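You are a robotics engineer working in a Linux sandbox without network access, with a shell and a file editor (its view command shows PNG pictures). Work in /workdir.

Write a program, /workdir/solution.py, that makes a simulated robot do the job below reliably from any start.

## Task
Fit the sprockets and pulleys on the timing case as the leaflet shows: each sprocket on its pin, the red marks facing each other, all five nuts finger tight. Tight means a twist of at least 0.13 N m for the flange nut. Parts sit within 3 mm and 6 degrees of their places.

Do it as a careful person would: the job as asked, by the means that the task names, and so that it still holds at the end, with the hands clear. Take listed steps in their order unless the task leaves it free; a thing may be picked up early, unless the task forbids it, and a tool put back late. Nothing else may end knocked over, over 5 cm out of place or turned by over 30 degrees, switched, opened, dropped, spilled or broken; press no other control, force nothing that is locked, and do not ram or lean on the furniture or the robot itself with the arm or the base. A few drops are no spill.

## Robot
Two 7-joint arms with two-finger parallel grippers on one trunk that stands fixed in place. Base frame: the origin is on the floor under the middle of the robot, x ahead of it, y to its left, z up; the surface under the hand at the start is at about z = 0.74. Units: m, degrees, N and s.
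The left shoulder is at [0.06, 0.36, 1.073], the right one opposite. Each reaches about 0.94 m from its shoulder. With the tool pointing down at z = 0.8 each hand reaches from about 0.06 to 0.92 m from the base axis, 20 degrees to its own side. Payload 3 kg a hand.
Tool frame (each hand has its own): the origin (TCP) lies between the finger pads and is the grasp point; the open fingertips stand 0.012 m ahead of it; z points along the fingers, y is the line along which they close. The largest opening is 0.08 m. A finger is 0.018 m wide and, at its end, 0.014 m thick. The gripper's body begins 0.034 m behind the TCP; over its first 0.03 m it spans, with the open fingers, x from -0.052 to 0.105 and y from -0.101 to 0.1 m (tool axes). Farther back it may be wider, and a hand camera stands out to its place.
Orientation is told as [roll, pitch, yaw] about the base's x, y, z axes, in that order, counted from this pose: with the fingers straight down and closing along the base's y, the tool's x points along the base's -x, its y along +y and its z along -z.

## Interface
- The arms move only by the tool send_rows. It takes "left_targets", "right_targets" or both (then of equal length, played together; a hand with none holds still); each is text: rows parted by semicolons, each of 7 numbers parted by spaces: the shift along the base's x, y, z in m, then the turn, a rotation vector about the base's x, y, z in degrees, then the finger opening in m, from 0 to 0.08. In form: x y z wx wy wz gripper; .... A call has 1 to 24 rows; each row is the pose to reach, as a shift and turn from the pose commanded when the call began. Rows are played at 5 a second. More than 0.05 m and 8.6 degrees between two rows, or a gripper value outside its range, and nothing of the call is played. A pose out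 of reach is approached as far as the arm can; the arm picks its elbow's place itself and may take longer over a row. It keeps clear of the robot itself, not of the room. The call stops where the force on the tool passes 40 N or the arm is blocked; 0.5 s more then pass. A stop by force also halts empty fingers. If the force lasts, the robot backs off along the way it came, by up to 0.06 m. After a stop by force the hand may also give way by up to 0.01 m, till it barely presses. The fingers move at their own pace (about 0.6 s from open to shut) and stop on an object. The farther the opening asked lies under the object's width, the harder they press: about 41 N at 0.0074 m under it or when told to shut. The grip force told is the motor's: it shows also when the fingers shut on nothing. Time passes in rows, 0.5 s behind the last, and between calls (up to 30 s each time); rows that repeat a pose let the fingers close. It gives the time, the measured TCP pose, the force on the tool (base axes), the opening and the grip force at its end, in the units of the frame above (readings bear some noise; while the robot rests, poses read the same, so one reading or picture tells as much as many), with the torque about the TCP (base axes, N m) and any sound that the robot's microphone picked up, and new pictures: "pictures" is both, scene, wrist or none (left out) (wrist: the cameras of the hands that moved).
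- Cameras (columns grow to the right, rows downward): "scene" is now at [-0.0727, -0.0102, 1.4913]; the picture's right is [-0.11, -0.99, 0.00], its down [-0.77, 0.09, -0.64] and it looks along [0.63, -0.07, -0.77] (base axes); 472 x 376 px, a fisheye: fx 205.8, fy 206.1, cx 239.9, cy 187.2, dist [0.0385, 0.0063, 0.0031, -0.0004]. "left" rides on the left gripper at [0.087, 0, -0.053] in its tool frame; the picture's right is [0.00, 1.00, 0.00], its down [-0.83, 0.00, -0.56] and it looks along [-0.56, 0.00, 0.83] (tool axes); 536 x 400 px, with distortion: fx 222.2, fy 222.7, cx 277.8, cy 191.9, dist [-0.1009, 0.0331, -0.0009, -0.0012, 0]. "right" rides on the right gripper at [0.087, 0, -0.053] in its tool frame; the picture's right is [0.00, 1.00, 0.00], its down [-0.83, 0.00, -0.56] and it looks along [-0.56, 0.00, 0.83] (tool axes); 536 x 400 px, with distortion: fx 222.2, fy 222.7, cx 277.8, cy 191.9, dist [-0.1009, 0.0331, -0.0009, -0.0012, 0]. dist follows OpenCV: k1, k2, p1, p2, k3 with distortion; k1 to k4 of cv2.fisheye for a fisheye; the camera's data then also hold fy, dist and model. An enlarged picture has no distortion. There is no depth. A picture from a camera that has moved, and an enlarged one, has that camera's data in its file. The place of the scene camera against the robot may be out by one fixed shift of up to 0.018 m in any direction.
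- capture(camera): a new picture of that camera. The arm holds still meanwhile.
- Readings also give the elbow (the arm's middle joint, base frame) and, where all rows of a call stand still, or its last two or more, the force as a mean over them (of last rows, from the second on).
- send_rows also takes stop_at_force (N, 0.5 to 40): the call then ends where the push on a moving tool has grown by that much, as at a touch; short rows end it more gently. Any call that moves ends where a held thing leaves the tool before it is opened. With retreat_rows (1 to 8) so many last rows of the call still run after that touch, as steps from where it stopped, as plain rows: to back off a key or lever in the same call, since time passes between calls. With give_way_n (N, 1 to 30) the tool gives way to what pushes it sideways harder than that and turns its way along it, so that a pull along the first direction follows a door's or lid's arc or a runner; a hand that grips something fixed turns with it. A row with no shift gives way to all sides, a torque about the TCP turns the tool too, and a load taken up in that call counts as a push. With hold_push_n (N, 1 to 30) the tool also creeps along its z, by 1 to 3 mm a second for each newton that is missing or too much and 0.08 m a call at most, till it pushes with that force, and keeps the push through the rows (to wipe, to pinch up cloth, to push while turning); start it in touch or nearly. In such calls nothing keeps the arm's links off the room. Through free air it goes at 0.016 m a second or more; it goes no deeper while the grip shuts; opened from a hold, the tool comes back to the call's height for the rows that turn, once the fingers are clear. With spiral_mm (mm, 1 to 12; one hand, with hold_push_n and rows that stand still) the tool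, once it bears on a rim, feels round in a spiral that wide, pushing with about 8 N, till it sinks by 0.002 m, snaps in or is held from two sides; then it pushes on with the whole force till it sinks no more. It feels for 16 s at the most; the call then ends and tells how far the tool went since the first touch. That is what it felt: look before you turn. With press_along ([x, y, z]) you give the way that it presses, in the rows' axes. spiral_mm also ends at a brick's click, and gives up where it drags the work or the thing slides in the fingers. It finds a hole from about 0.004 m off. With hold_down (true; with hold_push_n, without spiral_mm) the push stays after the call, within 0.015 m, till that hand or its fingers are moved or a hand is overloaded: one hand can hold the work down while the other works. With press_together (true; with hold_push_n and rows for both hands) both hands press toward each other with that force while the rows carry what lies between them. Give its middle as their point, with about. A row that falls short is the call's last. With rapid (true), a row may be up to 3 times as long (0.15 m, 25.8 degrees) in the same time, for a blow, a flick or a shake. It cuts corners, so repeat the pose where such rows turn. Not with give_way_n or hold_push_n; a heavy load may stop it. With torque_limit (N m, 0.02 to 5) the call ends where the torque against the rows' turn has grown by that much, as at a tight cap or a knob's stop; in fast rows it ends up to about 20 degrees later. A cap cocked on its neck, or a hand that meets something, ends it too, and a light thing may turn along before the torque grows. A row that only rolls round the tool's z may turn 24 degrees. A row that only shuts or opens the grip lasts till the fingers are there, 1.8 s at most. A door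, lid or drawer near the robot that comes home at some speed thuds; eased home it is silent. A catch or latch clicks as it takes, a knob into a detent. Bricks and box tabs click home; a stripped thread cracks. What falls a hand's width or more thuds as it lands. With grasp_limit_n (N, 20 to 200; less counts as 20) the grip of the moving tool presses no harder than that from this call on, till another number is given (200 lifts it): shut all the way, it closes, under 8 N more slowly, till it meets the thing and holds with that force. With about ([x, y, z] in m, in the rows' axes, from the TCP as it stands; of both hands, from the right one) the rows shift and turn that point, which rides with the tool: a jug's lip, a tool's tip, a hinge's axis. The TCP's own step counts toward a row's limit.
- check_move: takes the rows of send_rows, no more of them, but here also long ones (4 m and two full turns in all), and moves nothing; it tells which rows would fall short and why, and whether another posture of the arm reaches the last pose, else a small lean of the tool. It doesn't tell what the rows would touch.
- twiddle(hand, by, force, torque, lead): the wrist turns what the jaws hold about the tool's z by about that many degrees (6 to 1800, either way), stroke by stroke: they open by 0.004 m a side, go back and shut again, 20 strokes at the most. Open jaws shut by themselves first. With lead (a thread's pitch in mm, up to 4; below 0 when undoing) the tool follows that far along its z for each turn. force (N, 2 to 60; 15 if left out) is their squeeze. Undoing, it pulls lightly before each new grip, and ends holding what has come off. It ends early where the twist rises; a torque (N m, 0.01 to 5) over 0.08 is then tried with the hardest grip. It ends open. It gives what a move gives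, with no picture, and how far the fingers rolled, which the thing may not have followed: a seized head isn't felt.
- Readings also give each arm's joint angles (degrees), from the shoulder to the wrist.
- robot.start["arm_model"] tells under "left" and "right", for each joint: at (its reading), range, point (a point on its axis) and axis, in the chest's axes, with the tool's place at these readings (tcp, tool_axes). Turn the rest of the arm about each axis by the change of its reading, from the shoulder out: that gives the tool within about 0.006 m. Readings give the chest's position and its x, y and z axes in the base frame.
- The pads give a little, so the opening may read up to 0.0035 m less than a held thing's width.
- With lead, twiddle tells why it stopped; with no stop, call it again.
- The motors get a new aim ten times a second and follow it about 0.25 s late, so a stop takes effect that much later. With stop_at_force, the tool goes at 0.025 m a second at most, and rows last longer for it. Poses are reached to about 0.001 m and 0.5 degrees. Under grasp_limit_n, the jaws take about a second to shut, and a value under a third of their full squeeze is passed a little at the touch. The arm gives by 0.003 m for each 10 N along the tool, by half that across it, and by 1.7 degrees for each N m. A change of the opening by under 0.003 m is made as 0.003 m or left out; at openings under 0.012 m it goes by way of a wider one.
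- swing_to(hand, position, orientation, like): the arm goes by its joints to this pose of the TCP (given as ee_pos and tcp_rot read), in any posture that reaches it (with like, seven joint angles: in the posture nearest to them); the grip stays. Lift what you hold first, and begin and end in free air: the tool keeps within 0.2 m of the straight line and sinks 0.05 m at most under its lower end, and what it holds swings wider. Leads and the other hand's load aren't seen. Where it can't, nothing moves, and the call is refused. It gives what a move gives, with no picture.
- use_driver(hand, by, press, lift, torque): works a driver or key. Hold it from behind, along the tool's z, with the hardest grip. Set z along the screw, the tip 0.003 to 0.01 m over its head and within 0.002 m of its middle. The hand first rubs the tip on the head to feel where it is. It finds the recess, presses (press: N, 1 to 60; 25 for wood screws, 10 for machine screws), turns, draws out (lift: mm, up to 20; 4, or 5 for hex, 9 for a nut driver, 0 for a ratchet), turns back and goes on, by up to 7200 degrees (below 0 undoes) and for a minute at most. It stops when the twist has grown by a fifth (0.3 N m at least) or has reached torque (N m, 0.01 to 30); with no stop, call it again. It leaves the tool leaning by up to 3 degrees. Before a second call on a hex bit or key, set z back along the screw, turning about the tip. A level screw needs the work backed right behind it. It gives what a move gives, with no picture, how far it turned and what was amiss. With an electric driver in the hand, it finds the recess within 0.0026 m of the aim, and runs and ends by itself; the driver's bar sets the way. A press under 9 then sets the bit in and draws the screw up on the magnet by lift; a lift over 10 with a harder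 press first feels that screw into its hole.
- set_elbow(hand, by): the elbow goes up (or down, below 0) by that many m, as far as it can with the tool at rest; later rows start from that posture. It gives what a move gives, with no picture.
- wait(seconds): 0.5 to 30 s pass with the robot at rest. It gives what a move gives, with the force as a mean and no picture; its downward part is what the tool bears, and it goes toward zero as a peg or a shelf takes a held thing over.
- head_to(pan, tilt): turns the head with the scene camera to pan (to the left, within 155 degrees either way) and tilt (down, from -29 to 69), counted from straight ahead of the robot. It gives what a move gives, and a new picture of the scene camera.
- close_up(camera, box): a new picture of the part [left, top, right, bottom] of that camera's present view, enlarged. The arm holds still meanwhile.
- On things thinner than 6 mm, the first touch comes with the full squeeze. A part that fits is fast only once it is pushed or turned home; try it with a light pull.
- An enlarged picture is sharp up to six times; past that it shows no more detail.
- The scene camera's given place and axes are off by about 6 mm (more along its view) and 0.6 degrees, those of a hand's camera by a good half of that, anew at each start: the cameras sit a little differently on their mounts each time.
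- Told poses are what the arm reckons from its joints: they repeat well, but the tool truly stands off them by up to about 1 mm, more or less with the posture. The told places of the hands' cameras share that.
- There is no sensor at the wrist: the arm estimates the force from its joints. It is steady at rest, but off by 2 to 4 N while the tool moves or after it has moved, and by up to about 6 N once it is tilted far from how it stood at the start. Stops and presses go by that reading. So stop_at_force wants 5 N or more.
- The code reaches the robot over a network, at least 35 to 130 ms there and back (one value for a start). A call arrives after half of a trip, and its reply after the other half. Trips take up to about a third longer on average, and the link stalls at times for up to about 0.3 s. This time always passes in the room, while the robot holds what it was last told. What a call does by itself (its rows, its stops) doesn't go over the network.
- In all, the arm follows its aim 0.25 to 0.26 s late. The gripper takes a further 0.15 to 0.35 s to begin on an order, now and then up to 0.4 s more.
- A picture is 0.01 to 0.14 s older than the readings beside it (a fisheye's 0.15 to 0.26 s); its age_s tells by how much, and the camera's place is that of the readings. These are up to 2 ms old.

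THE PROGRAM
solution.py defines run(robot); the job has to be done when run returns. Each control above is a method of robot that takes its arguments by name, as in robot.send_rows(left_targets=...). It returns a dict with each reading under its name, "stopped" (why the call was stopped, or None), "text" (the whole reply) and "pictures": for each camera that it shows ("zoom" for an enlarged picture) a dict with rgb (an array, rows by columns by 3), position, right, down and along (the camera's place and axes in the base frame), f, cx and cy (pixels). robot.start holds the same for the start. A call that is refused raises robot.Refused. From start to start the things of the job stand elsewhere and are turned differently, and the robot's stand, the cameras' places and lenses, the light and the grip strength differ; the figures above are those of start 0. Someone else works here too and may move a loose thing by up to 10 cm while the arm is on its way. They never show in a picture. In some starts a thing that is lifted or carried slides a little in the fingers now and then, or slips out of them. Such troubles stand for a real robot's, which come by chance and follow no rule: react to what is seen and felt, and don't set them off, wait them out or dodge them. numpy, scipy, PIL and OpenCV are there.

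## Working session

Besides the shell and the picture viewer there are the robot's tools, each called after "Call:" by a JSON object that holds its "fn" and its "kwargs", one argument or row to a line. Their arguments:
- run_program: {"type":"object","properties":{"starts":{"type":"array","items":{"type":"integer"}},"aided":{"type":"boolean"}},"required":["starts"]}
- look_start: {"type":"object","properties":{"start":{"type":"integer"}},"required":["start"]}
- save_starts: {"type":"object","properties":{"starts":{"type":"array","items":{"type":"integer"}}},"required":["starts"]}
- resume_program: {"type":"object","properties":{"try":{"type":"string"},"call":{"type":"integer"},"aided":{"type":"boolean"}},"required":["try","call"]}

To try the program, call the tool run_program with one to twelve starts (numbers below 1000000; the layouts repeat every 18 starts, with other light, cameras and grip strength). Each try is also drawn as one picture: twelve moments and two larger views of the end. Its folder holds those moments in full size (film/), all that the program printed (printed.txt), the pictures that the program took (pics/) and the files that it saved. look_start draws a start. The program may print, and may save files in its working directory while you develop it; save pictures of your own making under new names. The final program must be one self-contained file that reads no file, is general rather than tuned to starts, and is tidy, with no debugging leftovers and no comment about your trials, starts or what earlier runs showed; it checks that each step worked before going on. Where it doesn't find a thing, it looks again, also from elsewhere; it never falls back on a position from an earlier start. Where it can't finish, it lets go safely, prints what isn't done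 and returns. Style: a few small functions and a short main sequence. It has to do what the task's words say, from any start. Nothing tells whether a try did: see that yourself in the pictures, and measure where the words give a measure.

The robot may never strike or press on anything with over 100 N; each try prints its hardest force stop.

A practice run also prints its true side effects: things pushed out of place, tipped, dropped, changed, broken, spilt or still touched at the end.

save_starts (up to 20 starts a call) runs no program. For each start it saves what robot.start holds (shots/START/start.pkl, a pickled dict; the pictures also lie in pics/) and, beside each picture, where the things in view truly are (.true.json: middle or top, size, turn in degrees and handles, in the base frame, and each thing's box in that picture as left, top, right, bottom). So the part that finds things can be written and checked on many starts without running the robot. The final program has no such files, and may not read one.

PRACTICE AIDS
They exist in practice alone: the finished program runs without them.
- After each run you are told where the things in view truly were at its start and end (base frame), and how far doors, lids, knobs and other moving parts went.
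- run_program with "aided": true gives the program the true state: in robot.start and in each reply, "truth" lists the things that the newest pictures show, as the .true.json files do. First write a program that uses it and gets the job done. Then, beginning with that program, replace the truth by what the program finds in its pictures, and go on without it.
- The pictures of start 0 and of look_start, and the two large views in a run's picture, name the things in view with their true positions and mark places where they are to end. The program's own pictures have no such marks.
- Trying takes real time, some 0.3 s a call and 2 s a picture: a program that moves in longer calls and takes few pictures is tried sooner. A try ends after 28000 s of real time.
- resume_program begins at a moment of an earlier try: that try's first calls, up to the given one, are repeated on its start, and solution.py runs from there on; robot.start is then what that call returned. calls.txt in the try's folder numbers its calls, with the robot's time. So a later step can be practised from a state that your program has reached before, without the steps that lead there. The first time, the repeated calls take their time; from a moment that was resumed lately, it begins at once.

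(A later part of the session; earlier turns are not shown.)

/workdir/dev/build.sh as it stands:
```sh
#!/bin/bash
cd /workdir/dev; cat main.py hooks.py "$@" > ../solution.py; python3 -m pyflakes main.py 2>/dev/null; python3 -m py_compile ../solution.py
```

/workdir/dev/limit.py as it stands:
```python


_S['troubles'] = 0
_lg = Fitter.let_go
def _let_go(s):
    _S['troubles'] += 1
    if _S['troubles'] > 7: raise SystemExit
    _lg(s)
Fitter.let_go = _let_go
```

```bash
cd /workdir/dev; sed -n 760,1260p main.py
```

```text
    def find_parts(self, charts):
        """Take the best sightings of each kind, as many as are still to be fitted; large parts first."""
        self.loose = []
        for kind in KINDS:
            wanted = sum(seat.kind is kind and seat not in self.fitted for seat in SEATS)
            sightings = [s for chart in charts for s in self.sightings(chart, kind)] if wanted else []
            for _ in range(wanted):
                rated = [(value - self.doubt(kind, point, eye), tuple(point)) for value, point, eye in sightings
                         if all(np.hypot(*(point - p.pose[:3])[:2]) > 16 for p in self.loose)]
                value, point = max(rated, default=(0, None))
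                if value > 0.35:
                    self.loose.append(Part(kind, np.r_[point[:2], self.heights(kind, np.array(point))[0], 0, 0]))

    def heights(self, kind, point):
        """The heights at which a loose part may lie there, the likelier first."""
        if self.in_dish(point):
            return self.case[2] + np.array([DISH, DISH + 7])
        depth = depth_in(self.rim, point)
        ups = [PLATE] * (depth > 0) + [REST] * (depth <= 0 and kind in DISCS) + [0] * (depth < 15)
        return self.case[2] + np.array(ups + [PLATE] * (-15 < depth <= 0))

    def postures(self, part):
        """The ways in which a part that was sighted there may stand or lie."""
        return [Part(kind, np.r_[part.pose[:2], z, yaw, 0])
                for kind in KINDS + FALLEN if kind.name == part.kind.name for z in self.heights(kind, part.pose)
                for yaw in range(0, 180 if kind is LYING_PIN else 360 if kind is LYING_NUT else 1, 30)]

    def free_spots(self):
        """A few clear places on the table; first those that both arms reach with ease."""
        obstacles = self.obstacles()
        rated = [(min(np.hypot(*(obstacles[:, :2] - (x, y)).T).min(), depth_in(self.top, (x, y)), 110)
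                  - 0.06 * abs(y) - 0.06 * abs(x - 480), x, y)
                 for x, y in product(range(390, 640, 20), range(-400, 401, 20))]
        return spread([np.array([x, y, self.case[2], 0, 0]) for _, x, y in sorted(rated, reverse=True)], 4)

    def ways_out(self, part):
        """Poses a little way from a part, first those with the most room. A lying pin goes along its axis."""
        obstacles = self.obstacles(part)
        obstacles = obstacles[obstacles[:, 2] > self.floor(part.pose) + 2]
        turns = range(0, 360, 180 if part.kind is LYING_PIN else 45)
        goals = [chain(part.pose, (25 * np.cos(a), 25 * np.sin(a), 0, 0, 0)) for a in np.radians(turns)]
        return sorted(goals, key=lambda goal: -np.hypot(*(obstacles - goal[:3]).T[:2]).min())[:3]

    def hidden(self, part, eye, obstacles):
        """How much of a part's height the obstacles hide from eye."""
        x, y, z = eye - part.pose[:3]
        toward = frame([*part.pose[:3], np.degrees(np.arctan2(y, x)), 0])
        along, aside, up = (apply(np.linalg.inv(toward), obstacles) - (part.kind.radius, 0, 0)).T
        between = (along > 0) & (along < np.hypot(x, y)) & (abs(aside) < part.kind.radius + 3)
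        return (up - along * z / np.hypot(x, y))[between].max(initial=0)

    def route(self, hand, goal):
        """Waypoints to goal that keep within the arm's reach, and go round the front of the tall things."""
        start, front = hand.pose, self.walls[:, 0].min(initial=750) - 150
        room = min(clearance(start, 80, self.walls), clearance(goal, 80, self.walls), 12) - 1

        def faults(stops):
            poses = [pose for a, b in zip([start] + stops, stops + [goal]) for pose in steps(a, b, 25)]
            return sum((hand.slack(pose) < 0) + 5 * (clearance(pose, 80, self.walls) < room) for pose in poses)

        routes = ([], [np.r_[start[:3], goal[3:]]], [np.r_[goal[:3], start[3:]]],
                  [np.r_[min(pose[0], front), pose[1:4], 0] for pose in (start, goal)])
        return min(routes, key=faults) if faults([]) else []

    def viewpoints(self, hand, part, yaw):
        """Poses, well apart, from which a hand's camera sees a part; near that yaw if it can be."""
        obstacles, height, rated = self.obstacles(part), TRAVEL - part.pose[2], []
        for turn, tilt in product(range(-180, 181, 30), (0, -20, -35)):
            pose = chain(np.r_[part.pose[:3], yaw + turn], (height * np.tan(np.radians(tilt)), 0, height, 0, tilt))
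            if hand.slack(pose) > 0 and clearance(pose, 80, self.walls) > 12:
                eye = (tool_frame(pose) @ hand.mount)[:3, 3]
                rated.append((self.hidden(part, eye, obstacles) + abs(turn) / 30 + abs(tilt) / 5, *eye[:2], *pose))
        return [row[2:] for row in spread(np.array(sorted(rated)).reshape(-1, 8)[:, 1:], 3)]


# ------------------------------------------------------------------ choosing a grasp

# take and put are the grasps at the start and at the end; the fingers open by spare beyond the side's width.
Grip = namedtuple('Grip', 'side spare take put')
# seat is None where the part only goes to a better place on the table.
Plan = namedtuple('Plan', 'hand part grip goal seat')
TURNS = np.arange(-540, 541, 10)
# Stances of the hand, as (tilt, offset, aside). Where it stands aside, one finger sweeps the part to the other.
OFFSETS = (0, 4, -4, 6.5, -6.5)
AWKWARD = [*product((0,), OFFSETS), *product((-12, -22, -30, 22, 35, 46), (0,)), (-30, -4), (-36, -4)]
CRAMPED = list(product((-4, -32, -36), (4, -4), (0, 27, -27)))


def carrying_grips(kind, all_tips, stances):
    """Grips that keep the part level. A disc is let fall the last bit, to keep the hand off the table."""
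    grips = []
    for side, tips, stance in product(kind.sides, all_tips, stances):
        fall = (5 if stance[0] >= -30 else 10) * (kind in DISCS)
        take, put = finger_grasp(tips, *stance), finger_grasp(tips + fall, *stance[:2])
        grips += [Grip(side, spare, take, put) for spare in (side.spare, 4)]
    return grips


def tipping_grips(kind):
    """Grips that take a fallen part with the hand leaning one way and set it down leaning the other."""
    grips = []
    for start, end in ((-31, 53), (50, -34)) if kind is LYING_PIN else ((-31, 45), (45, -31)):
        take = finger_grasp(kind.tips[0], start, 4.5 * np.sign(start) * (kind is LYING_PIN))
        middle = apply(frame([0, 0, 0, 0, end - start]), (0, 0, kind.height / 2) - take[:3])
        put = np.r_[-middle[:2], max(kind.radius - middle[2], finger_grasp(0.5, end, 0)[2]), 0, end]
        side = Side(kind.sides[0].width, 180 * (start < 0), 360) if kind is LYING_NUT else kind.sides[0]
        grips.append(Grip(side, 7, take, put))
    return grips


def dragging_grips(kind):
    """Shut fingertips on the top of a part."""
    grasps = [finger_grasp(kind.height, 0, offset) for offset in OFFSETS]
    return [Grip(Side(0), 0, grasp, grasp) for grasp in grasps]


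def merits(hand, pose, grasp, side, spare, obstacles, floor):
    """How good each of the TURNS of a grasp is for a part at pose."""
    values = np.full(len(TURNS), -np.inf)
    follows = (TURNS % 180 == 0) | (abs(pose[4]) < 6 or side.width == 0)
    for i in np.flatnonzero(((TURNS - side.turn) % side.period == 0) & follows):
        at = holding(pose, grasp + (0, 0, 0, TURNS[i], 0))
        slack = hand.slack(at) if abs(at[3] - hand.bearing(at)) < 220 else -1
        if slack > 0 and lowest_point(at) > floor + 3:
            room = min(clearance(at, side.width + spare + 2 * aside, obstacles) for aside in {0, abs(grasp[1])})
            if room > 0.7:
                values[i] = 2 * min(room, 5) + room / 10 + min(slack, 25) / 5 - abs(at[3] - hand.bearing(at)) / 50
    return values


def best_plan(bench, hands, part, goal, seat, grips):
    """The best way to take a part with one of the grips, and to put it at goal; None if there is none."""
    kind, obstacles, best, best_merit = part.kind, bench.obstacles(part), None, -np.inf
    for hand, grip in product(hands, grips):
        take = merits(hand, part.pose, grip.take, grip.side, grip.spare, obstacles, bench.case[2])
        if take.max() == -np.inf:
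            continue
        side = Side(grip.side.width, 0, 360 if seat and kind is PIN else 10)
        put = merits(hand, goal, grip.put, side, min(grip.spare + 1, 5), obstacles, bench.case[2])
        merit = take[:, None] + put - abs(goal[3] + TURNS - part.pose[3] - TURNS[:, None]) / 200
        merit += grip.spare / 2 - abs(grip.take) @ (1 / 4, 1 / 10, 0, 0, 1 / 8) + 4 * (grip.side is kind.sides[0])
        if seat and kind in (CAM, CRANK) or grip.side.width == 0:
            merit[(TURNS - TURNS[:, None]) % 360 != 0] = -np.inf
        elif kind in FALLEN and grip.take[4] == grip.put[4]:  # lay it so that it is easy to tip up
            merit -= abs(wrap(TURNS - TURNS[:, None] - 180)) / 30
        i, j = np.unravel_index(merit.argmax(), merit.shape)
        if merit[i, j] > best_merit:
            turn, best_merit = np.array([0, 0, 0, TURNS[i], 0]), merit[i, j]
            best = Plan(hand, part, grip._replace(take=grip.take + turn, put=grip.put + turn),
                        goal + (0, 0, 0, TURNS[j] - TURNS[i], 0), seat)
    return best


def options(bench, part, seat):
    """(goal, seat, grips) for what can be done with a part, the most direct first."""
    kind = part.kind
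    if kind not in FALLEN and part.pose[4] == 0:
        yield chain(bench.case, seat.pose), seat, carrying_grips(kind, kind.tips[:1], [(0, -3 * (kind is PIN))])
    spots = bench.free_spots()
    if kind in FALLEN:
        yield from ((spot, None, tipping_grips(kind)) for spot in spots + [part.pose])
    yield from ((spot, None, carrying_grips(kind, kind.tips, AWKWARD)) for spot in spots[:2])
    if bench.in_dish(part.pose):
        yield from ((spot, None, carrying_grips(kind, [min(9.5, kind.height - 3.5)], AWKWARD)) for spot in spots[:2])
    if kind.name == NUT.name:
        yield from ((spot, None, carrying_grips(kind, kind.tips, CRAMPED)) for spot in spots[:2])
    if part.pose[2] < bench.floor(part.pose) + 13:
        yield from ((goal, None, dragging_grips(kind)) for goal in bench.ways_out(part))


def make_plan(bench, hands, part, seat):
    plans = (best_plan(bench, hands, part, *option) for option in options(bench, part, seat))
    return next((plan for plan in plans if plan), None)


# ------------------------------------------------------------------ the work

class Fitter:
    """The two hands at the bench."""

    def __init__(self, robot):
        self.robot, self.bench, self.surveys = robot, Bench(), 0
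        self.hands = [Hand(robot, side) for side in ('left', 'right')]
        self.busy, self.approached = self.hands[0], None

    def travel(self, hand, goal, rest=0):
        """Rise, and go to a pose over the table."""
        if hand.pose[2] < TRAVEL - 4:
            hand.go(at_height(hand.pose, TRAVEL), stride=25)
        for stop in self.bench.route(hand, goal):
            hand.go(stop)
        hand.go(goal, rest=rest)

    def park(self, hand):
        goal = np.array([350, hand.shoulder[1] * 1.5, OVERVIEW, 0, 0])
        try:
            if np.linalg.norm(hand.pose[:3] - goal[:3]) > 10:
                self.travel(hand, goal)
        except OutOfReach:
            hand.swing(goal)

    def use(self, hand):
        """Get the other hand out of this one's way."""
        for other in self.hands:
            if other is not hand:
                self.park(other)
        self.busy = hand
        return hand

    def overview(self):
        """Pictures of the whole table, from somewhat different places each time."""
        shift_x, shift_y = ((0, 0), (35, 50), (-60, -50))[self.surveys % 3]
        self.surveys, views = self.surveys + 1, []
        for hand in sorted(self.hands, key=lambda h: h.pose[2]):
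            own, side = [], np.sign(self.use(hand).shoulder[1])
            for x, y, tilt in ((420, 145, 0), (690, 145, 0), (690, 445, 0), (420, 445, 0)):
                self.travel(hand, np.array([x + shift_x, side * y + shift_y, OVERVIEW, 0, tilt]), rest=1)
                own.append(hand.look())
            maps = [view.from_above() for view in own]
            hand.table_tint = np.median(np.vstack([tint(image)[seen & (abs(MAP_Y) < 500)] for image, seen in maps]), 0)
            views += own
        return views

    def survey(self, views=None):
        charts = [Chart(view) for view in views or self.overview()]
        self.bench.map_furniture(charts)
        self.bench.find_parts(charts)

    def calibrate(self, hand):
        """Measure, from several sides of the studs, where the case is and how the camera sits on the hand."""
        def mount(values):
            return hand.told_mount @ rigid(Rotation.from_rotvec(values[8:], degrees=True).as_matrix(), values[5:8])

        def place(values, view):
            return np.linalg.inv(view.tool @ mount(values)) @ frame(values[:5])

        views, side = [], np.sign(self.use(hand).shoulder[1])
        for x, height, turn, tilt in ((-50, 200, 0, 20), (-50, 135, 85, 0), (-70, 200, 40, -20), (-70, 135, 0, -20),
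                                      (-50, 200, -45, 0), (-50, 135, -95, 0)):
            pose = chain(self.bench.case, (x, -60, height, 0, tilt))
            pose[3] = hand.bearing(pose) + side * turn
            self.travel(hand, pose, rest=3)
            views.append(hand.look())
        values, share = align(views, CASE, place, np.r_[self.bench.case, np.zeros(6)],
                              (5, 5, 2, 1, 0, 3, 3, 3, .4, .4, .4), search=(12, 12))
        if share < 0.4:
            raise Trouble(f'the {hand.side} camera does not make out the studs')
        hand.mount, hand.case = mount(values), values[:5]

    def prepare(self):
        """Find the case, calibrate both cameras on it and find the parts."""
        for hand in self.hands:
            hand.go(at_height(hand.pose, OVERVIEW))
        while self.bench.case is None:
            if self.surveys == 3:
                raise Trouble('the timing case is not to be seen')
            views = self.overview()
            self.bench.case = find_case(views)
        self.bench.map_furniture([Chart(view) for view in views])
        for hand in self.hands[::-1]:
            self.calibrate(hand)
        self.bench.case = np.mean([hand.case for hand in self.hands], 0)
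        self.survey(views)

    def locate(self, hand, part, yaw, guesses, doubt, search=(0, 0)):
        """The guess that the camera bears out, made exact. Unless it is plain, looks from elsewhere too."""
        views, shift = [], (0, 0, hand.case[2] - self.bench.case[2], 0, 0)
        guesses = [Part(kind, pose + shift) for kind, pose in guesses]
        for pose in self.bench.viewpoints(hand, part, yaw):
            self.travel(self.use(hand), pose, rest=3)
            views = views[-1:] + [hand.look(part.pose[:3] + (0, 0, part.kind.height / 2), part.kind.radius + 24)]
            share, found = best_fit(views, guesses, doubt, search)
            if share < 0.55 and len(views) > 1 and any(search):
                propped_share, propped = best_fit(views, leanings(guesses), (9, 9, 4, 25, 10), search)
                if propped_share > max(share, 0.4) + 0.1:
                    return propped
            if share > 0.4 and len(views) > 1 or share > 0.55 and found.kind not in FALLEN:
                return found
        return None

    def examine(self, hand, part, yaw):
        """Have a close look at a loose part, and note how it truly lies."""
        found = self.locate(hand, part, yaw, self.bench.postures(part), (9, 9, 0, 10, 0), (18, 18))
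        if found is None:
            self.bench.misses.append(part)
            raise Trouble('it is not where it was seen')
        self.bench.loose = [found if other is part else other for other in self.bench.loose]
        return found

    def inspect(self, seat):
        """The part on this seat, home or not; None if there is none."""
        if seat is not self.approached:
            return None
        hand, kind = self.busy, seat.kind
        home = Part(kind, at_height(chain(hand.case, seat.pose), self.bench.case[2] + seat.pose[2]))
        guesses = [Part(kind, home.pose + (0, 0, up, 0, 0)) for up in range(0, seat.entry - seat.pose[2] + 1, 5)]
        return self.locate(hand, home, hand.pose[3], guesses, (.7, .7, 2.5, 5, 0))

    def is_home(self, part, seat):
        error = part.pose - chain(self.busy.case, seat.pose)
        return abs(error[2]) < 4 and (part.kind not in (CAM, CRANK) or abs(wrap(error[3])) < 7)

    def choose(self, seat):
        """Look at the loose parts for this seat, the nearest first, until there is a plan for one."""
        bench, goal = self.bench, chain(self.bench.case, seat.pose)
        parts = [part for part in bench.loose if part.kind.name == seat.kind.name]
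        for part in sorted(parts, key=lambda p: np.hypot(*(p.pose - goal)[:2])):
            plan = make_plan(bench, self.hands, part, seat)
            hand = plan.hand if plan else min(self.hands, key=lambda h: np.linalg.norm(h.shoulder - part.pose[:3]))
            part = self.examine(hand, part, holding(part.pose, plan.grip.take)[3] if plan else hand.bearing(part.pose))
            plan = make_plan(bench, self.hands, part, seat)
            if plan and plan.hand is not hand:
                part = self.examine(plan.hand, part, holding(part.pose, plan.grip.take)[3])
                plan = make_plan(bench, [plan.hand], part, seat)
            if plan:
                return plan
        raise Trouble('none can be gripped where it is' if parts else 'none is to be seen')

    def reach(self, plan):
        """Bring the fingers down round the part, or onto it. Returns how much higher than planned they are."""
        hand, (kind, pose), grip = self.use(plan.hand), plan.part, plan.grip
        goal = holding(pose, grip.take)
        hand.jaws = min(80, grip.side.width + grip.spare + 2 * abs(grip.take[1]))
        self.travel(hand, at_height(goal, TRAVEL))
        hand.settle(at_height(goal, goal[2] + kind.height - min(kind.tips) + 5 + abs(pose[4]) / 4))
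        hand.move(goal, stride=5, rest=2, stop_at_force=10)
        self.bench.fumbles = np.vstack([self.bench.fumbles, hand.fingertips()])
        if hand.pose[2] > goal[2] + (3 if grip.side.width else 9):
            raise Trouble('the fingers met something on the way down')
        if hand.pose[2] > goal[2] + 0.6:
            hand.move(at_height(goal, hand.pose[2] + 0.2), rest=1)
        return hand.pose[2] - goal[2]

    def pick(self, plan):
        hand, grasp = plan.hand, plan.grip.take * (1, 0, 1, 1, 1) + (0, 0, self.reach(plan), 0, 0)
        self.approached = None
        if hand.set_jaws(0) or not -4 < hand.opening - plan.grip.side.width < 2.5:
            raise Trouble('the fingers did not get hold of it')
        hand.load, self.bench.fumbles = (plan.part.kind, grasp), NOTHING
        self.bench.loose = [part for part in self.bench.loose if part is not plan.part]
        hand.go(at_height(hand.pose, TRAVEL), stride=20)

    def drag(self, plan):
        """Draw a part that the fingers can't get round out of its corner, with their tips pressed on it."""
        hand = plan.hand
        self.reach(plan)
        hand.play([hand.pose] * 8, hold_push_n=7)
        hand.move(at_height(holding(plan.goal, plan.grip.put), hand.pose[2]), stride=2, hold_push_n=7)
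        hand.go(at_height(hand.pose, TRAVEL), stride=20)
        self.bench.loose = [p._replace(pose=plan.goal) if p is plan.part else p for p in self.bench.loose]
        self.bench.fumbles = NOTHING

    def held(self, hand):
        """The grasp that the hand has of its load now."""
        kind, grasp = hand.load
        if hand.opening < 3:
            raise Trouble('it slipped out of the fingers')
        middle = apply(hand.tool @ np.linalg.inv(grasp_frame(grasp)), (0, 0, kind.height / 2))
        view, doubt = hand.look(middle, kind.radius + 14), (1, .3, .5, 3 * (kind.key is not None), 1)
        seen, share = max((align([view], kind.solids, in_hand, grasp + (0, 0, slid, 0, 0), doubt, search=(0, 3))
                           for slid in (0, 4, 8)), key=lambda fit: fit[1] - abs(fit[0] - grasp) @ (.06, 0, .01, 0, 0))
        return np.r_[seen[:4], grasp[4]] if share > 0.3 else grasp

    def insert(self, plan):
        """Lower the load onto its seat as far as it goes, feeling round wherever it catches."""
        hand, seat = plan.hand, plan.seat
        self.approached = seat
        pose = np.r_[chain(hand.case, seat.pose)[:3], plan.goal[3:]]
        self.travel(hand, at_height(holding(pose, hand.load[1]), TRAVEL), rest=2)
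        grasp = self.held(hand)
        goal = holding(pose, grasp)
        entry = goal[2] + seat.entry - seat.pose[2]
        home = entry - 1.3 if seat.kind is NUT else goal[2] + max(0, 12 - grasp[2]) * (seat.kind is WASHER)
        hand.settle(at_height(goal, entry + 4))
        for _ in range(3):
            hand.move(at_height(goal, home - 2), stride=5, rest=1, stop_at_force=8 if seat.kind is NUT else 14)
            caught = hand.pose[2]
            if caught < home + 1.7 and seat.kind is not NUT:
                break
            hand.play([hand.pose] * 2, hold_push_n=8, spiral_mm=3)
            goal[:2] = hand.pose[:2]
            if seat.kind is NUT or hand.pose[2] > caught - 1.5:
                break
        if hand.pose[2] > max(entry - 3.5, home + 3.5):
            raise Trouble('it does not go on')

    def resists(self, hand):
        """Whether the nut stays put when the shut jaws turn on, so that its flats force them apart."""
        step, narrowest = np.array([0, 0, 0, -5, 0]), np.inf
        if hand.slack(hand.pose + 16 * step) < 0:
            hand.go(hand.pose - 16 * step)
        hand.set_jaws(0)
        for _ in range(16):
            hand.move(hand.pose + step, rest=1)
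            narrowest = min(narrowest, hand.opening)
            if 15 < narrowest < min(17.6, hand.opening - 0.9):
                return True
        return False

    def tighten(self, hand):
        hand.load = None
        for _ in range(5):
            hand.twiddle()
            if self.resists(hand):
                return
        raise Trouble('it does not come tight')

    def release(self, hand):
        hand.load = None
        hand.move(at_height(hand.pose, hand.pose[2] + 0.4), rest=1)
        hand.set_jaws(min(80, hand.opening + 7))
        hand.go(at_height(hand.pose, max(hand.pose[2], TRAVEL)), stride=20)

    def set_down(self, hand, spot, grasp):
        """Put the hand's load on the table."""
        kind, goal = hand.load[0], holding(spot, grasp)
        self.travel(hand, at_height(goal, TRAVEL))
        hand.go(at_height(goal, goal[2] + 14), stride=25)
        hand.move(at_height(goal, goal[2] - 3), stride=2, rest=1, stop_at_force=6)
        self.release(hand)
        self.bench.loose.append(Part(kind, spot))

    def let_go(self):
        """Empty the hand, putting what it still holds on a free spot."""
        hand = self.busy
        with suppress(Trouble, self.robot.Refused):
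            if hand.load and hand.opening > 3:
                spot, grasp = self.bench.free_spots()[0], hand.load[1]
                self.set_down(hand, spot + (0, 0, 0, hand.bearing(spot) - grasp[3], 0), grasp)
        with suppress(Trouble, self.robot.Refused):
            self.release(hand)
            self.park(hand)

    def fetch(self, seat, started):
        """Take up a part for this seat. One that is badly placed is first moved, or stood up."""
        for _ in range(6):
            plan = make_plan(self.bench, [self.busy], started, seat) if started else self.choose(seat)
            if plan is None:
                break
            if plan.grip.side.width == 0:
                self.drag(plan)
                continue
            self.pick(plan)
            if plan.seat:
                return plan
            self.set_down(plan.hand, plan.goal, plan.grip.put)
            started = None
        raise Trouble('no good grip of it is to be had')

    def attempt(self, seat, started):
        """Put a part on this seat. started is the one that is on it already without being home, if any."""
        if started and seat.kind is NUT:
            plan = make_plan(self.bench, [self.busy], started, seat)
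            if plan is None or plan.seat is None:
                raise Trouble('the fingers do not get round it')
            self.reach(plan)
        else:
            plan = self.fetch(seat, started)
            self.insert(plan)
        if seat.kind is NUT:
            self.tighten(plan.hand)
        self.release(plan.hand)

    def fit(self, seat):
        """Work on a seat until the camera shows its part home; after trouble, go on from how things stand."""
        started, completed = None, False
        for count in range(9):
            try:
                if count:
                    started = self.inspect(seat)
                    if started and completed and self.is_home(started, seat):
                        self.bench.fitted.append(seat)
                        return
                    if started is None:
                        self.survey()
                completed = False
                self.attempt(seat, started)
                completed = True
            except (Trouble, self.robot.Refused) as trouble:
                print(f'{seat.kind.name} at the {seat.where} stud: {trouble}')
                self.let_go()
        raise Trouble('too many attempts')


def run(robot):
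    fitter = Fitter(robot)
    try:
        fitter.prepare()
        for seat in SEATS:
            fitter.fit(seat)
    except (Trouble, robot.Refused) as trouble:
        fitter.let_go()
        missing = [f'{seat.kind.name} ({seat.where})' for seat in SEATS if seat not in fitter.bench.fitted]
        print(f'Stopped: {trouble}. Not fitted: {", ".join(missing)}.')
    for hand in fitter.hands:
        with suppress(Trouble, robot.Refused):
            fitter.park(hand)
```

```bash
cd /workdir/dev; cat hooks.py; ./build.sh limit.py; ls ../runs | tail -5
```

```text
# ================= development hooks
import pickle as _pk, time as _tm, traceback as _tb
np.set_printoptions(precision=2, suppress=True, linewidth=220)
_LOG = open('log.txt', 'w'); _S = dict(n=0, clock=0, calls=0, t0=_tm.time())
def log(*a): print('%7.1f %5.0f c%-4d' % (_S['clock'], _tm.time() - _S['t0'], _S['calls']), *a, file=_LOG, flush=True)
class _Proxy:
    def __init__(s, r): s.__dict__['_r'] = r
    def __getattr__(s, k):
        v = getattr(s._r, k)
        if k in ('start', 'Refused'): return v
        def f(**kw):
            r = v(**kw); _S['calls'] += 1; _S['clock'] = r.get('clock', _S['clock'])
            side = kw.get('hand') or kw.get('camera') or ('left' if 'left_targets' in kw else 'right')
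            if k != 'close_up' and side + '_ee_pos' in r:
                o = {a: b for a, b in kw.items() if 'targets' not in a}
                extra = [l for l in r['text'].split('\n') if l.strip() and not l.startswith(('clock', 'left_', 'right_', 'chest', 'head pan', 'left joints', 'right joints', 'truth', 'stopped', 'stops so far'))]
                log('    ', k[:4], side[0], len(kw.get(side + '_targets', '').split(';')), np.array(r[side + '_ee_pos']) * 1e3, r[side + '_tcp_rot'], 'F', r[side + '_force'], 'T', r[side + '_torque'][2], 'g%.1f' % (r[side + '_opening'] * 1e3), o or '', ('STOP ' + r['stopped'].replace('the force on the tool changed by as much as was asked', 'touch').split('; the commanded')[0]) if r['stopped'] else '', extra or '')
            _truth(r)
            return r
        return f
_T = {}
def _truth(r):
    t = r.get('truth')
    if not t: return
    for q in (t['things'] if isinstance(t, dict) else t):
        if 'centre' not in q: continue
        key = (q["name"], tuple(q["centre"]), q.get("tilt"), q.get("yaw") if "nut" in q["name"] else 0)
        if key not in _T:
            if _S['n'] > 8: log('      truth', q['name'], np.array(q['centre']) * 1e3, q.get('yaw'), 'tilt', q.get('tilt'))
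            _T[key] = 1
_vi = View.__init__
def _view_init(s, hand, picture):
    _vi(s, hand, picture); s.n = _S['n']; _S['n'] += 1
    _pk.dump(dict(picture=picture, side=hand.side, pose=hand.pose, told=hand.told_mount, mount=hand.mount, case=hand.case, opening=hand.opening), open('v%03d.pkl' % s.n, 'wb'))
View.__init__ = _view_init
_al = align
def _draw(views, solids, place, v):
    for w in views:
        im = cv2.resize(w.image.astype('u1'), None, fx=2, fy=2, interpolation=cv2.INTER_CUBIC)
        for u in w.trace(solids, place(v, w))[1]: cv2.circle(im, (int(u[0] * 2 + 1), int(u[1] * 2 + 1)), 1, (255, 0, 255), -1)
        cv2.imwrite('o%03d.jpg' % w.n, im[::-1, ::-1, ::-1])
def align(views, solids, place, guess, doubt, search=(0, 0)):
    v, share = _al(views, solids, place, guess, doubt, search)
    if len(views) > 2 or place is in_hand:
        log('  align v%03d' % views[0].n, place.__name__, len(solids), v, 'd', (v - np.array(guess, float))[:5], 'share %.2f' % share)
        if len(views) == 1 and share > _S.get(('b', views[0].n), -1): _S['b', views[0].n] = share; _draw(views, solids, place, v)
    return v, share
_rec = recognise; _R = []
def recognise(views, guess, doubt, search):
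    if _R and _R[0][0][-1] is not views[-1]: _flush()
    r = _rec(views, guess, doubt, search); _R.append((views, guess, r)); return r
def _flush():
    if not _R: return
    views, guess, (share, (kind, pose)) = max(_R, key=lambda q: q[2][0]); by = {}
    for _, g, (sh, p) in _R: k = 'lean%d' % g.kind.lie[4] if g.pose[4] else '%d@%.0f' % (g.kind.lie[4], g.pose[2] // 5 * 5); by[k] = max(by.get(k, 0), round(float(sh), 2))
    log('  seen', ','.join('v%03d' % w.n for w in views), kind.name[:5], kind.lie[4], pose, 'd', (pose - guess.pose)[:3], 'share %.2f' % share, by)
    _draw(views, kind.solids, lambda v, w: np.linalg.inv(w.camera) @ frame(v) @ frame(kind.lie), pose); _R.clear()
def _wrap(cls, name, show):
    f = getattr(cls, name)
    def g(s, *a, **k):
        try: r = f(s, *a, **k)
        except Trouble as t: log('TROUBLE in', name, t); raise
        log(name.upper(), show(s, a, r)); return r
    setattr(cls, name, g)
_wrap(Bench, 'find_parts', lambda s, a, r: ' '.join('%s(%.0f,%.0f)' % (p.kind.name[:5], *p.pose[:2]) for p in s.loose) + ' tall ' + str([(p.min(0).round(), p.max(0).round()) for p in s.tall]))
_wrap(Fitter, 'locate', lambda s, a, r: (_flush(), r is not None)[1])
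_wrap(Fitter, 'choose', lambda s, a, r: '%s->%s lie %d %s %s %s take %s put %s goal %s direct %s' % (a[0].kind.name, a[0].where, r.part.kind.lie[4], r.part.pose, r.hand.side, (r.grip.side.width, r.grip.spare), r.grip.take, r.grip.put[[0, 2, 4]], r.goal, r.seat is not None))
_wrap(Fitter, 'attempt', lambda s, a, r: '%s->%s' % (a[0].kind.name, a[0].where))
_wrap(Fitter, 'is_home', lambda s, a, r: '%s %s' % (r, a[0].pose - chain(s.busy.case, a[1].pose)))
_wrap(Fitter, 'resists', lambda s, a, r: r)
_run = run
def run(robot):
    try: (globals().get('experiment') or _run)(_Proxy(robot))
    except SystemExit: log("GAVE UP")
    except Exception: log(_tb.format_exc()); print(_tb.format_exc()[-300:])
    log('END')
026_start9
027_start19
027_start20
027_start24
027_start28
```

Call:
{"fn": "run_program", "kwargs": {
  "starts": [8,14,23,20,24,33,34,29,30],
  "aided": true
}}

```text
start 8: the program ran to its end; ended at 1729 s after 628 calls; force stops 0; side effects: none; picture: runs/028_start8/film.png
truly, at the start (base frame, m): drive pin middle [0.608, 0.493, 0.752], turned 178.0 degrees; cam sprocket middle [0.445, 0.121, 0.755], turned -73.0 degrees; sprocket washer middle [0.768, 0.308, 0.756], turned -116.0 degrees; drive pin middle [0.747, 0.126, 0.752], turned -88.0 degrees; cam sprocket middle [0.601, 0.214, 0.755], turned -83.0 degrees; sprocket washer middle [0.743, 0.257, 0.756], turned -116.0 degrees; crank sprocket middle [0.644, -0.412, 0.753], turned 94.0 degrees; belt guide middle [0.676, -0.288, 0.756], turned -102.0 degrees; idler pulley middle [0.709, -0.182, 0.753], turned 55.0 degrees; tensioner pulley middle [0.56, -0.419, 0.753], turned 65.0 degrees; flange nut middle [0.39, -0.381, 0.746], turned -123.0 degrees; flange nut middle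 [0.817, -0.426, 0.746], turned 131.0 degrees; flange nut middle [0.765, -0.4, 0.746], turned -74.0 degrees; flange nut middle [0.41, -0.05, 0.746], turned -93.0 degrees; flange nut middle [0.554, -0.507, 0.746], turned -39.0 degrees; guide rest middle [0.676, -0.288, 0.747], turned -102.0 degrees
truly, at the end (base frame, m): drive pin middle [0.569, 0.063, 0.768], turned -12.0 degrees; cam sprocket middle [0.553, 0.063, 0.783], turned 0.0 degrees; sprocket washer middle [0.553, 0.063, 0.8], turned -136.0 degrees; drive pin middle [0.651, 0.063, 0.768], turned -84.0 degrees; cam sprocket middle [0.667, 0.063, 0.783], turned -179.0 degrees; sprocket washer middle [0.667, 0.064, 0.8], turned -156.0 degrees; crank sprocket middle [0.61, -0.162, 0.781], turned -88.0 degrees; belt guide middle [0.61, -0.162, 0.796], turned -84.0 degrees; idler pulley middle [0.676, -0.067, 0.781], turned 58.0 degrees; tensioner pulley middle [0.544, -0.054, 0.781], turned 108.0 degrees; flange nut middle [0.553, 0.063, 0.809], turned -126.0 degrees; flange nut middle [0.676, -0.067, 0.801], turned 170.0 degrees; flange nut middle [0.61, -0.162, 0.804], turned -86.0 degrees; flange nut middle [0.667, 0.063, 0.809], turned -127.0 degrees; flange nut middle [0.544, -0.054, 0.801], turned 0.0 degrees; pin rack middle [0.55, 0.345, 0.748], turned -90.0 degrees
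cam sprocket at the far cam stud: the fingers met something on the way down
crank sprocket at the crank stud: the right hand was stopped: stopped in row 20 (right hand): the held thing left the tool; the commanded pose is now the measured one
crank sprocket at the crank stud: the fingers did not get hold of it

start 14: the program ran to its end; ended at 1588 s after 553 calls; force stops 0; side effects: none; picture: runs/028_start14/film.png
truly, at the start (base frame, m): drive pin middle [0.583, 0.292, 0.752], turned -11.0 degrees; cam sprocket middle [0.428, 0.187, 0.755], turned 151.0 degrees; sprocket washer middle [0.79, 0.488, 0.756], turned -104.0 degrees; drive pin middle [0.548, 0.363, 0.752], turned 60.0 degrees; cam sprocket middle [0.72, 0.277, 0.755], turned 38.0 degrees; sprocket washer middle [0.776, 0.434, 0.756], turned -104.0 degrees; crank sprocket middle [0.535, -0.408, 0.753], turned -177.0 degrees; belt guide middle [0.833, -0.286, 0.756], turned -101.0 degrees; idler pulley middle [0.694, -0.444, 0.753], turned -13.0 degrees; tensioner pulley middle [0.74, -0.138, 0.753], turned -34.0 degrees; flange nut middle [0.628, -0.276, 0.746], turned 99.0 degrees; flange nut middle [0.75, -0.219, 0.746], turned -4.0 degrees; flange nut middle [0.515, -0.32, 0.746], turned 114.0 degrees; flange nut middle [0.589, -0.086, 0.746], turned -106.0 degrees; flange nut middle [0.729, -0.285, 0.746], turned -37.0 degrees; pin rack middle [0.6, 0.445, 0.748], turned -90.0 degrees
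truly, at the end (base frame, m): drive pin middle [0.701, 0.163, 0.768], turned -7.0 degrees; cam sprocket middle [0.603, 0.163, 0.783], turned -1.0 degrees; sprocket washer middle [0.604, 0.163, 0.8], turned -134.0 degrees; drive pin middle [0.619, 0.163, 0.768], turned -121.0 degrees; cam sprocket middle [0.717, 0.163, 0.783], turned 177.0 degrees; sprocket washer middle [0.718, 0.163, 0.8], turned -174.0 degrees; crank sprocket middle [0.66, -0.062, 0.781], turned -90.0 degrees; belt guide middle [0.66, -0.062, 0.796], turned -101.0 degrees; idler pulley middle [0.726, 0.033, 0.781], turned 27.0 degrees; tensioner pulley middle [0.594, 0.046, 0.781], turned 6.0 degrees; flange nut middle [0.66, -0.062, 0.804], turned 104.0 degrees; flange nut middle [0.603, 0.163, 0.809], turned -9.0 degrees; flange nut middle [0.726, 0.033, 0.801], turned 120.0 degrees; flange nut middle [0.717, 0.163, 0.809], turned -5.0 degrees; flange nut middle [0.594, 0.046, 0.801], turned 9.0 degrees; pin rack middle [0.6, 0.445, 0.748], turned -90.0 degrees

start 23: the program ran to its end; ended at 1700 s after 644 calls; force stops 1, the hardest at 40 N; side effects: none; picture: runs/028_start23/film.png
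truly, at the start (base frame, m): drive pin middle [0.447, 0.073, 0.752], turned 99.0 degrees; cam sprocket middle [0.529, 0.22, 0.755], turned -13.0 degrees; sprocket washer middle [0.668, 0.382, 0.756], turned -101.0 degrees; drive pin middle [0.655, 0.166, 0.752], turned -2.0 degrees; cam sprocket middle [0.809, 0.388, 0.755], turned 31.0 degrees; sprocket washer middle [0.657, 0.327, 0.756], turned -101.0 degrees; crank sprocket middle [0.544, -0.201, 0.753], turned -141.0 degrees; belt guide middle [0.706, -0.422, 0.756], turned -118.0 degrees; idler pulley middle [0.673, -0.283, 0.753], turned -6.0 degrees; tensioner pulley middle [0.682, -0.198, 0.753], turned 173.0 degrees; flange nut middle [0.454, -0.124, 0.746], turned 50.0 degrees; flange nut middle [0.415, -0.373, 0.746], turned 95.0 degrees; flange nut middle [0.619, -0.506, 0.746], turned -67.0 degrees; flange nut middle [0.806, -0.336, 0.746], turned -175.0 degrees; flange nut middle [0.807, -0.239, 0.746], turned -111.0 degrees; timing leaflet middle [0.871, 0.02, 0.873], turned -92.0 degrees
truly, at the end (base frame, m): cam sprocket middle [0.667, 0.063, 0.783], turned 179.0 degrees; sprocket washer middle [0.553, 0.062, 0.8], turned -132.0 degrees; drive pin middle [0.651, 0.063, 0.768], turned 16.0 degrees; cam sprocket middle [0.553, 0.063, 0.783], turned -2.0 degrees; sprocket washer middle [0.667, 0.062, 0.8], turned 179.0 degrees; crank sprocket middle [0.61, -0.162, 0.781], turned -87.0 degrees; belt guide middle [0.609, -0.162, 0.796], turned -148.0 degrees; idler pulley middle [0.676, -0.067, 0.781], turned 24.0 degrees; tensioner pulley middle [0.544, -0.054, 0.781], turned -111.0 degrees; flange nut middle [0.667, 0.063, 0.809], turned 33.0 degrees; flange nut middle [0.544, -0.054,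 0.801], turned 120.0 degrees; flange nut middle [0.676, -0.067, 0.801], turned -10.0 degrees; flange nut middle [0.61, -0.162, 0.804], turned -156.0 degrees; flange nut middle [0.553, 0.063, 0.809], turned -146.0 degrees; pin rack middle [0.55, 0.345, 0.748], turned -90.0 degrees
belt guide at the crank stud: the fingers met something on the way down
belt guide at the crank stud: the fingers met something on the way down

start 20: the program ran to its end; ended at 1583 s after 570 calls; force stops 0; side effects: none; picture: runs/028_start20/film.png
truly, at the start (base frame, m): drive pin middle [0.761, 0.415, 0.752], turned -161.0 degrees; cam sprocket middle [0.45, 0.204, 0.755], turned 24.0 degrees; sprocket washer middle [0.627, 0.44, 0.756], turned -84.0 degrees; drive pin middle [0.71, 0.371, 0.752], turned -98.0 degrees; cam sprocket middle [0.68, 0.278, 0.755], turned -110.0 degrees; sprocket washer middle [0.633, 0.385, 0.756], turned -84.0 degrees; crank sprocket middle [0.737, -0.5, 0.753], turned 104.0 degrees; belt guide middle [0.767, -0.37, 0.756], turned -114.0 degrees; idler pulley middle [0.673, -0.152, 0.753], turned -54.0 degrees; tensioner pulley middle [0.599, -0.281, 0.753], turned 79.0 degrees; flange nut middle [0.453, 0.076, 0.746], turned -116.0 degrees; flange nut middle [0.392, -0.04, 0.746], turned -128.0 degrees; flange nut middle [0.84, -0.211, 0.746], turned 97.0 degrees; flange nut middle [0.537, -0.465, 0.746], turned -146.0 degrees; guide rest middle [0.767, -0.37, 0.747], turned -114.0 degrees; pin rack middle [0.55, 0.395, 0.748], turned -90.0 degrees
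truly, at the end (base frame, m): drive pin middle [0.569, 0.113, 0.768], turned 13.0 degrees; cam sprocket middle [0.553, 0.113, 0.783], turned 0.0 degrees; sprocket washer middle [0.553, 0.113, 0.8], turned -123.0 degrees; drive pin middle [0.651, 0.113, 0.768], turned -96.0 degrees; cam sprocket middle [0.667, 0.113, 0.783], turned -178.0 degrees; sprocket washer middle [0.667, 0.114, 0.8], turned -54.0 degrees; crank sprocket middle [0.61, -0.112, 0.781], turned -93.0 degrees; belt guide middle [0.61, -0.111, 0.796], turned -94.0 degrees; idler pulley middle [0.676, -0.017, 0.781], turned -14.0 degrees; tensioner pulley middle [0.544, -0.004, 0.781], turned 99.0 degrees; flange nut middle [0.667, 0.113, 0.809], turned -125.0 degrees; flange nut middle [0.544, -0.004, 0.801], turned 60.0 degrees; flange nut middle [0.553, 0.113, 0.809], turned -138.0 degrees; flange nut middle [0.61, -0.112, 0.804], turned 40.0 degrees; flange nut middle [0.676, -0.017, 0.801], turned -120.0 degrees; pin rack middle [0.55, 0.395, 0.748], turned -90.0 degrees

start 24: the program ran to its end; ended at 1799 s after 657 calls; force stops 0; side effects: none; picture: runs/028_start24/film.png
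truly, at the start (base frame, m): drive pin middle [0.688, 0.13, 0.744], turned 93.0 degrees; cam sprocket middle [0.508, 0.147, 0.755], turned -146.0 degrees; sprocket washer middle [0.686, 0.385, 0.756], turned -92.0 degrees; drive pin middle [0.383, 0.185, 0.752], turned 152.0 degrees; cam sprocket middle [0.711, 0.241, 0.755], turned -91.0 degrees; sprocket washer middle [0.684, 0.329, 0.756], turned -92.0 degrees; crank sprocket middle [0.582, -0.327, 0.753], turned 123.0 degrees; belt guide middle [0.85, -0.342, 0.756], turned -115.0 degrees; idler pulley middle [0.679, -0.551, 0.753], turned 164.0 degrees; tensioner pulley middle [0.581, -0.22, 0.753], turned 100.0 degrees; flange nut middle [0.541, -0.086, 0.746], turned -138.0 degrees; flange nut middle [0.608, -0.451, 0.746], turned -157.0 degrees; flange nut middle [0.78, -0.16, 0.746], turned -86.0 degrees; flange nut middle [0.706, -0.281, 0.746], turned 107.0 degrees; flange nut middle [0.8, -0.071, 0.746], turned 7.0 degrees; pin rack middle [0.6, 0.345, 0.748], turned -90.0 degrees
truly, at the end (base frame, m): drive pin middle [0.701, 0.063, 0.768], turned -55.0 degrees; cam sprocket middle [0.603, 0.063, 0.783], turned -3.0 degrees; sprocket washer middle [0.603, 0.062, 0.8], turned -122.0 degrees; drive pin middle [0.619, 0.063, 0.768], turned -82.0 degrees; cam sprocket middle [0.717, 0.063, 0.783], turned -178.0 degrees; sprocket washer middle [0.716, 0.062, 0.8], turned -62.0 degrees; crank sprocket middle [0.66, -0.162, 0.781], turned -87.0 degrees; belt guide middle [0.659, -0.162, 0.796], turned -155.0 degrees; idler pulley middle [0.726, -0.067, 0.781], turned -156.0 degrees; tensioner pulley middle [0.594, -0.054, 0.781], turned 100.0 degrees; flange nut middle [0.603, 0.063, 0.809], turned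 -25.0 degrees; flange nut middle [0.726, -0.067, 0.801], turned -129.0 degrees; flange nut middle [0.717, 0.063, 0.809], turned -86.0 degrees; flange nut middle [0.66, -0.162, 0.804], turned 27.0 degrees; flange nut middle [0.594, -0.054, 0.801], turned 50.0 degrees
cam sprocket at the far cam stud: the fingers met something on the way down

start 33: the program ran to its end; ended at 1689 s after 608 calls; force stops 0; side effects: none; picture: runs/028_start33/film.png
truly, at the start (base frame, m): drive pin middle [0.616, 0.441, 0.752], turned 96.0 degrees; cam sprocket middle [0.497, 0.219, 0.755], turned 163.0 degrees; sprocket washer middle [0.674, 0.39, 0.756], turned -85.0 degrees; drive pin middle [0.807, 0.09, 0.752], turned -28.0 degrees; cam sprocket middle [0.798, 0.263, 0.755], turned -94.0 degrees; sprocket washer middle [0.679, 0.334, 0.756], turned -85.0 degrees; crank sprocket middle [0.773, -0.284, 0.753], turned -93.0 degrees; belt guide middle [0.882, -0.381, 0.756], turned -122.0 degrees; idler pulley middle [0.565, -0.26, 0.753], turned 73.0 degrees; tensioner pulley middle [0.655, -0.505, 0.753], turned 173.0 degrees; flange nut middle [0.609, -0.187, 0.746], turned 147.0 degrees; flange nut middle [0.71, -0.433, 0.746], turned -113.0 degrees; flange nut middle [0.656, -0.392, 0.746], turned -14.0 degrees; flange nut middle [0.497, -0.146, 0.746], turned 101.0 degrees; flange nut middle [0.611, -0.36, 0.746], turned 129.0 degrees
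truly, at the end (base frame, m): drive pin middle [0.619, 0.063, 0.768], turned -82.0 degrees; cam sprocket middle [0.603, 0.063, 0.783], turned -1.0 degrees; sprocket washer middle [0.602, 0.063, 0.8], turned -115.0 degrees; cam sprocket middle [0.717, 0.063, 0.783], turned -178.0 degrees; sprocket washer middle [0.716, 0.063, 0.8], turned -65.0 degrees; crank sprocket middle [0.66, -0.162, 0.781], turned -88.0 degrees; belt guide middle [0.66, -0.163, 0.796], turned -132.0 degrees; idler pulley middle [0.726, -0.067, 0.781], turned 83.0 degrees; tensioner pulley middle [0.594, -0.054, 0.781], turned -147.0 degrees; flange nut middle [0.717, 0.063, 0.809], turned -144.0 degrees; flange nut middle [0.726, -0.067, 0.801], turned -84.0 degrees; flange nut middle [0.594, -0.054, 0.801], turned 0.0 degrees; flange nut middle [0.603, 0.063, 0.809], turned 106.0 degrees; flange nut middle [0.66, -0.162, 0.804], turned 146.0 degrees
belt guide at the crank stud: the right hand was stopped: stopped in row 4 (right hand): the held thing left the tool; the commanded pose is now the measured one

start 34: the program ran to its end; ended at 1578 s after 544 calls; force stops 0; side effects: none; picture: runs/028_start34/film.png
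truly, at the start (base frame, m): drive pin middle [0.69, 0.276, 0.752], turned -86.0 degrees; cam sprocket middle [0.477, 0.299, 0.755], turned 118.0 degrees; sprocket washer middle [0.688, 0.516, 0.756], turned -103.0 degrees; cam sprocket middle [0.789, 0.378, 0.755], turned -5.0 degrees; sprocket washer middle [0.676, 0.461, 0.756], turned -103.0 degrees; crank sprocket middle [0.497, -0.209, 0.753], turned -163.0 degrees; belt guide middle [0.753, -0.185, 0.756], turned -63.0 degrees; idler pulley middle [0.766, -0.063, 0.753], turned -103.0 degrees; tensioner pulley middle [0.471, -0.038, 0.753], turned -3.0 degrees; flange nut middle [0.554, -0.103, 0.746], turned -171.0 degrees; flange nut middle [0.813, -0.416, 0.746], turned 145.0 degrees; flange nut middle [0.749, -0.315, 0.746], turned -106.0 degrees; flange nut middle [0.654, -0.203, 0.746], turned -75.0 degrees; flange nut middle [0.675, -0.403, 0.746], turned 44.0 degrees; pin rack middle [0.6, 0.445, 0.748], turned -90.0 degrees; washer rest middle [0.682, 0.488, 0.747], turned -103.0 degrees
truly, at the end (base frame, m): drive pin middle [0.701, 0.163, 0.768], turned -79.0 degrees; cam sprocket middle [0.603, 0.163, 0.783], turned -1.0 degrees; sprocket washer middle [0.603, 0.163, 0.8], turned -133.0 degrees; cam sprocket middle [0.717, 0.162, 0.783], turned -179.0 degrees; sprocket washer middle [0.717, 0.162, 0.8], turned -164.0 degrees; crank sprocket middle [0.66, -0.062, 0.781], turned -88.0 degrees; belt guide middle [0.661, -0.062, 0.796], turned -53.0 degrees; idler pulley middle [0.726, 0.033, 0.781], turned -53.0 degrees; tensioner pulley middle [0.594, 0.046, 0.781], turned -3.0 degrees; flange nut middle [0.717, 0.163, 0.809], turned 168.0 degrees; flange nut middle [0.726, 0.033, 0.801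], turned 61.0 degrees; flange nut middle [0.66, -0.062, 0.804], turned -82.0 degrees; flange nut middle [0.603, 0.163, 0.809], turned -122.0 degrees; flange nut middle [0.594, 0.046, 0.801], turned 71.0 degrees; pin rack middle [0.6, 0.445, 0.748], turned -90.0 degrees

start 29: the program ran to its end; ended at 1958 s after 664 calls; force stops 0; side effects: none; picture: runs/028_start29/film.png
truly, at the start (base frame, m): drive pin middle [0.658, 0.36, 0.752], turned -158.0 degrees; cam sprocket middle [0.357, 0.282, 0.755], turned -58.0 degrees; sprocket washer middle [0.668, 0.508, 0.756], turned -69.0 degrees; drive pin middle [0.751, 0.254, 0.752], turned 175.0 degrees; cam sprocket middle [0.577, 0.314, 0.755], turned -97.0 degrees; sprocket washer middle [0.687, 0.456, 0.756], turned -69.0 degrees; crank sprocket middle [0.529, -0.063, 0.753], turned 20.0 degrees; belt guide middle [0.715, -0.25, 0.756], turned -102.0 degrees; idler pulley middle [0.62, -0.226, 0.753], turned -111.0 degrees; tensioner pulley middle [0.383, -0.133, 0.753], turned -155.0 degrees; flange nut middle [0.41, -0.029, 0.746], turned -169.0 degrees; flange nut middle [0.546, -0.284, 0.746], turned 89.0 degrees; flange nut middle [0.748, -0.349, 0.746], turned -127.0 degrees; flange nut middle [0.651, -0.145, 0.746], turned 7.0 degrees; flange nut middle [0.908, -0.189, 0.746], turned -133.0 degrees; timing leaflet middle [0.879, 0.063, 0.873], turned -91.0 degrees
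truly, at the end (base frame, m): drive pin middle [0.569, 0.163, 0.768], turned 16.0 degrees; cam sprocket middle [0.553, 0.163, 0.783], turned 1.0 degrees; sprocket washer middle [0.554, 0.163, 0.8], turned -99.0 degrees; drive pin middle [0.651, 0.163, 0.768], turned -171.0 degrees; cam sprocket middle [0.667, 0.163, 0.783], turned -178.0 degrees; sprocket washer middle [0.667, 0.162, 0.8], turned -49.0 degrees; crank sprocket middle [0.61, -0.062, 0.781], turned -88.0 degrees; belt guide middle [0.61, -0.063, 0.796], turned -36.0 degrees; idler pulley middle [0.676, 0.033, 0.781], turned -94.0 degrees; tensioner pulley middle [0.544, 0.046, 0.781], turned -154.0 degrees; flange nut middle [0.61, -0.062, 0.804], turned 100.0 degrees; flange nut middle [0.544, 0.046, 0.801], turned -125.0 degrees; flange nut middle [0.667, 0.163, 0.809], turned -7.0 degrees; flange nut middle [0.676, 0.033, 0.801], turned -118.0 degrees; pin rack middle [0.55, 0.445, 0.748], turned -90.0 degrees
cam sprocket at the near cam stud: the left hand was stopped: stopped in row 4 (left hand): the held thing left the tool; the commanded pose is now the measured one
belt guide at the crank stud: the fingers met something on the way down

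start 30: the program ran to its end; ended at 1652 s after 588 calls; force stops 0; side effects: none; picture: runs/028_start30/film.png
truly, at the start (base frame, m): drive pin middle [0.549, 0.344, 0.752], turned -27.0 degrees; cam sprocket middle [0.484, 0.127, 0.755], turned -122.0 degrees; sprocket washer middle [0.774, 0.192, 0.756], turned -90.0 degrees; drive pin middle [0.901, 0.262, 0.752], turned 128.0 degrees; cam sprocket middle [0.66, 0.127, 0.755], turned -88.0 degrees; sprocket washer middle [0.773, 0.136, 0.756], turned -90.0 degrees; crank sprocket middle [0.578, -0.33, 0.753], turned 133.0 degrees; belt guide middle [0.784, -0.491, 0.756], turned -106.0 degrees; idler pulley middle [0.498, -0.224, 0.753], turned -53.0 degrees; tensioner pulley middle [0.92, -0.421, 0.753], turned 47.0 degrees; flange nut middle [0.723, -0.364, 0.746], turned 180.0 degrees; flange nut middle [0.699, -0.308, 0.746], turned 87.0 degrees; flange nut middle [0.768, -0.378, 0.746], turned -32.0 degrees; flange nut middle [0.7, -0.596, 0.746], turned 87.0 degrees; flange nut middle [0.595, -0.427, 0.746], turned -152.0 degrees; pin rack middle [0.6, 0.245, 0.748], turned -90.0 degrees
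truly, at the end (base frame, m): drive pin middle [0.619, -0.037, 0.768], turned 150.0 degrees; cam sprocket middle [0.603, -0.037, 0.783], turned 1.0 degrees; sprocket washer middle [0.603, -0.037, 0.8], turned -111.0 degrees; drive pin middle [0.701, -0.037, 0.768], turned 78.0 degrees; cam sprocket middle [0.717, -0.037, 0.783], turned -179.0 degrees; sprocket washer middle [0.717, -0.037, 0.8], turned -80.0 degrees; crank sprocket middle [0.66, -0.262, 0.781], turned -89.0 degrees; belt guide middle [0.661, -0.262, 0.796], turned -86.0 degrees; idler pulley middle [0.726, -0.167, 0.781], turned -54.0 degrees; tensioner pulley middle [0.594, -0.154, 0.781], turned 67.0 degrees; flange nut middle [0.603, -0.037, 0.809], turned -138.0 degrees; flange nut middle [0.717, -0.037, 0.809], turned 125.0 degrees; flange nut middle [0.66, -0.262, 0.804], turned -36.0 degrees; flange nut middle [0.726, -0.167, 0.801], turned 100.0 degrees; flange nut middle [0.594, -0.154, 0.801], turned -130.0 degrees
```

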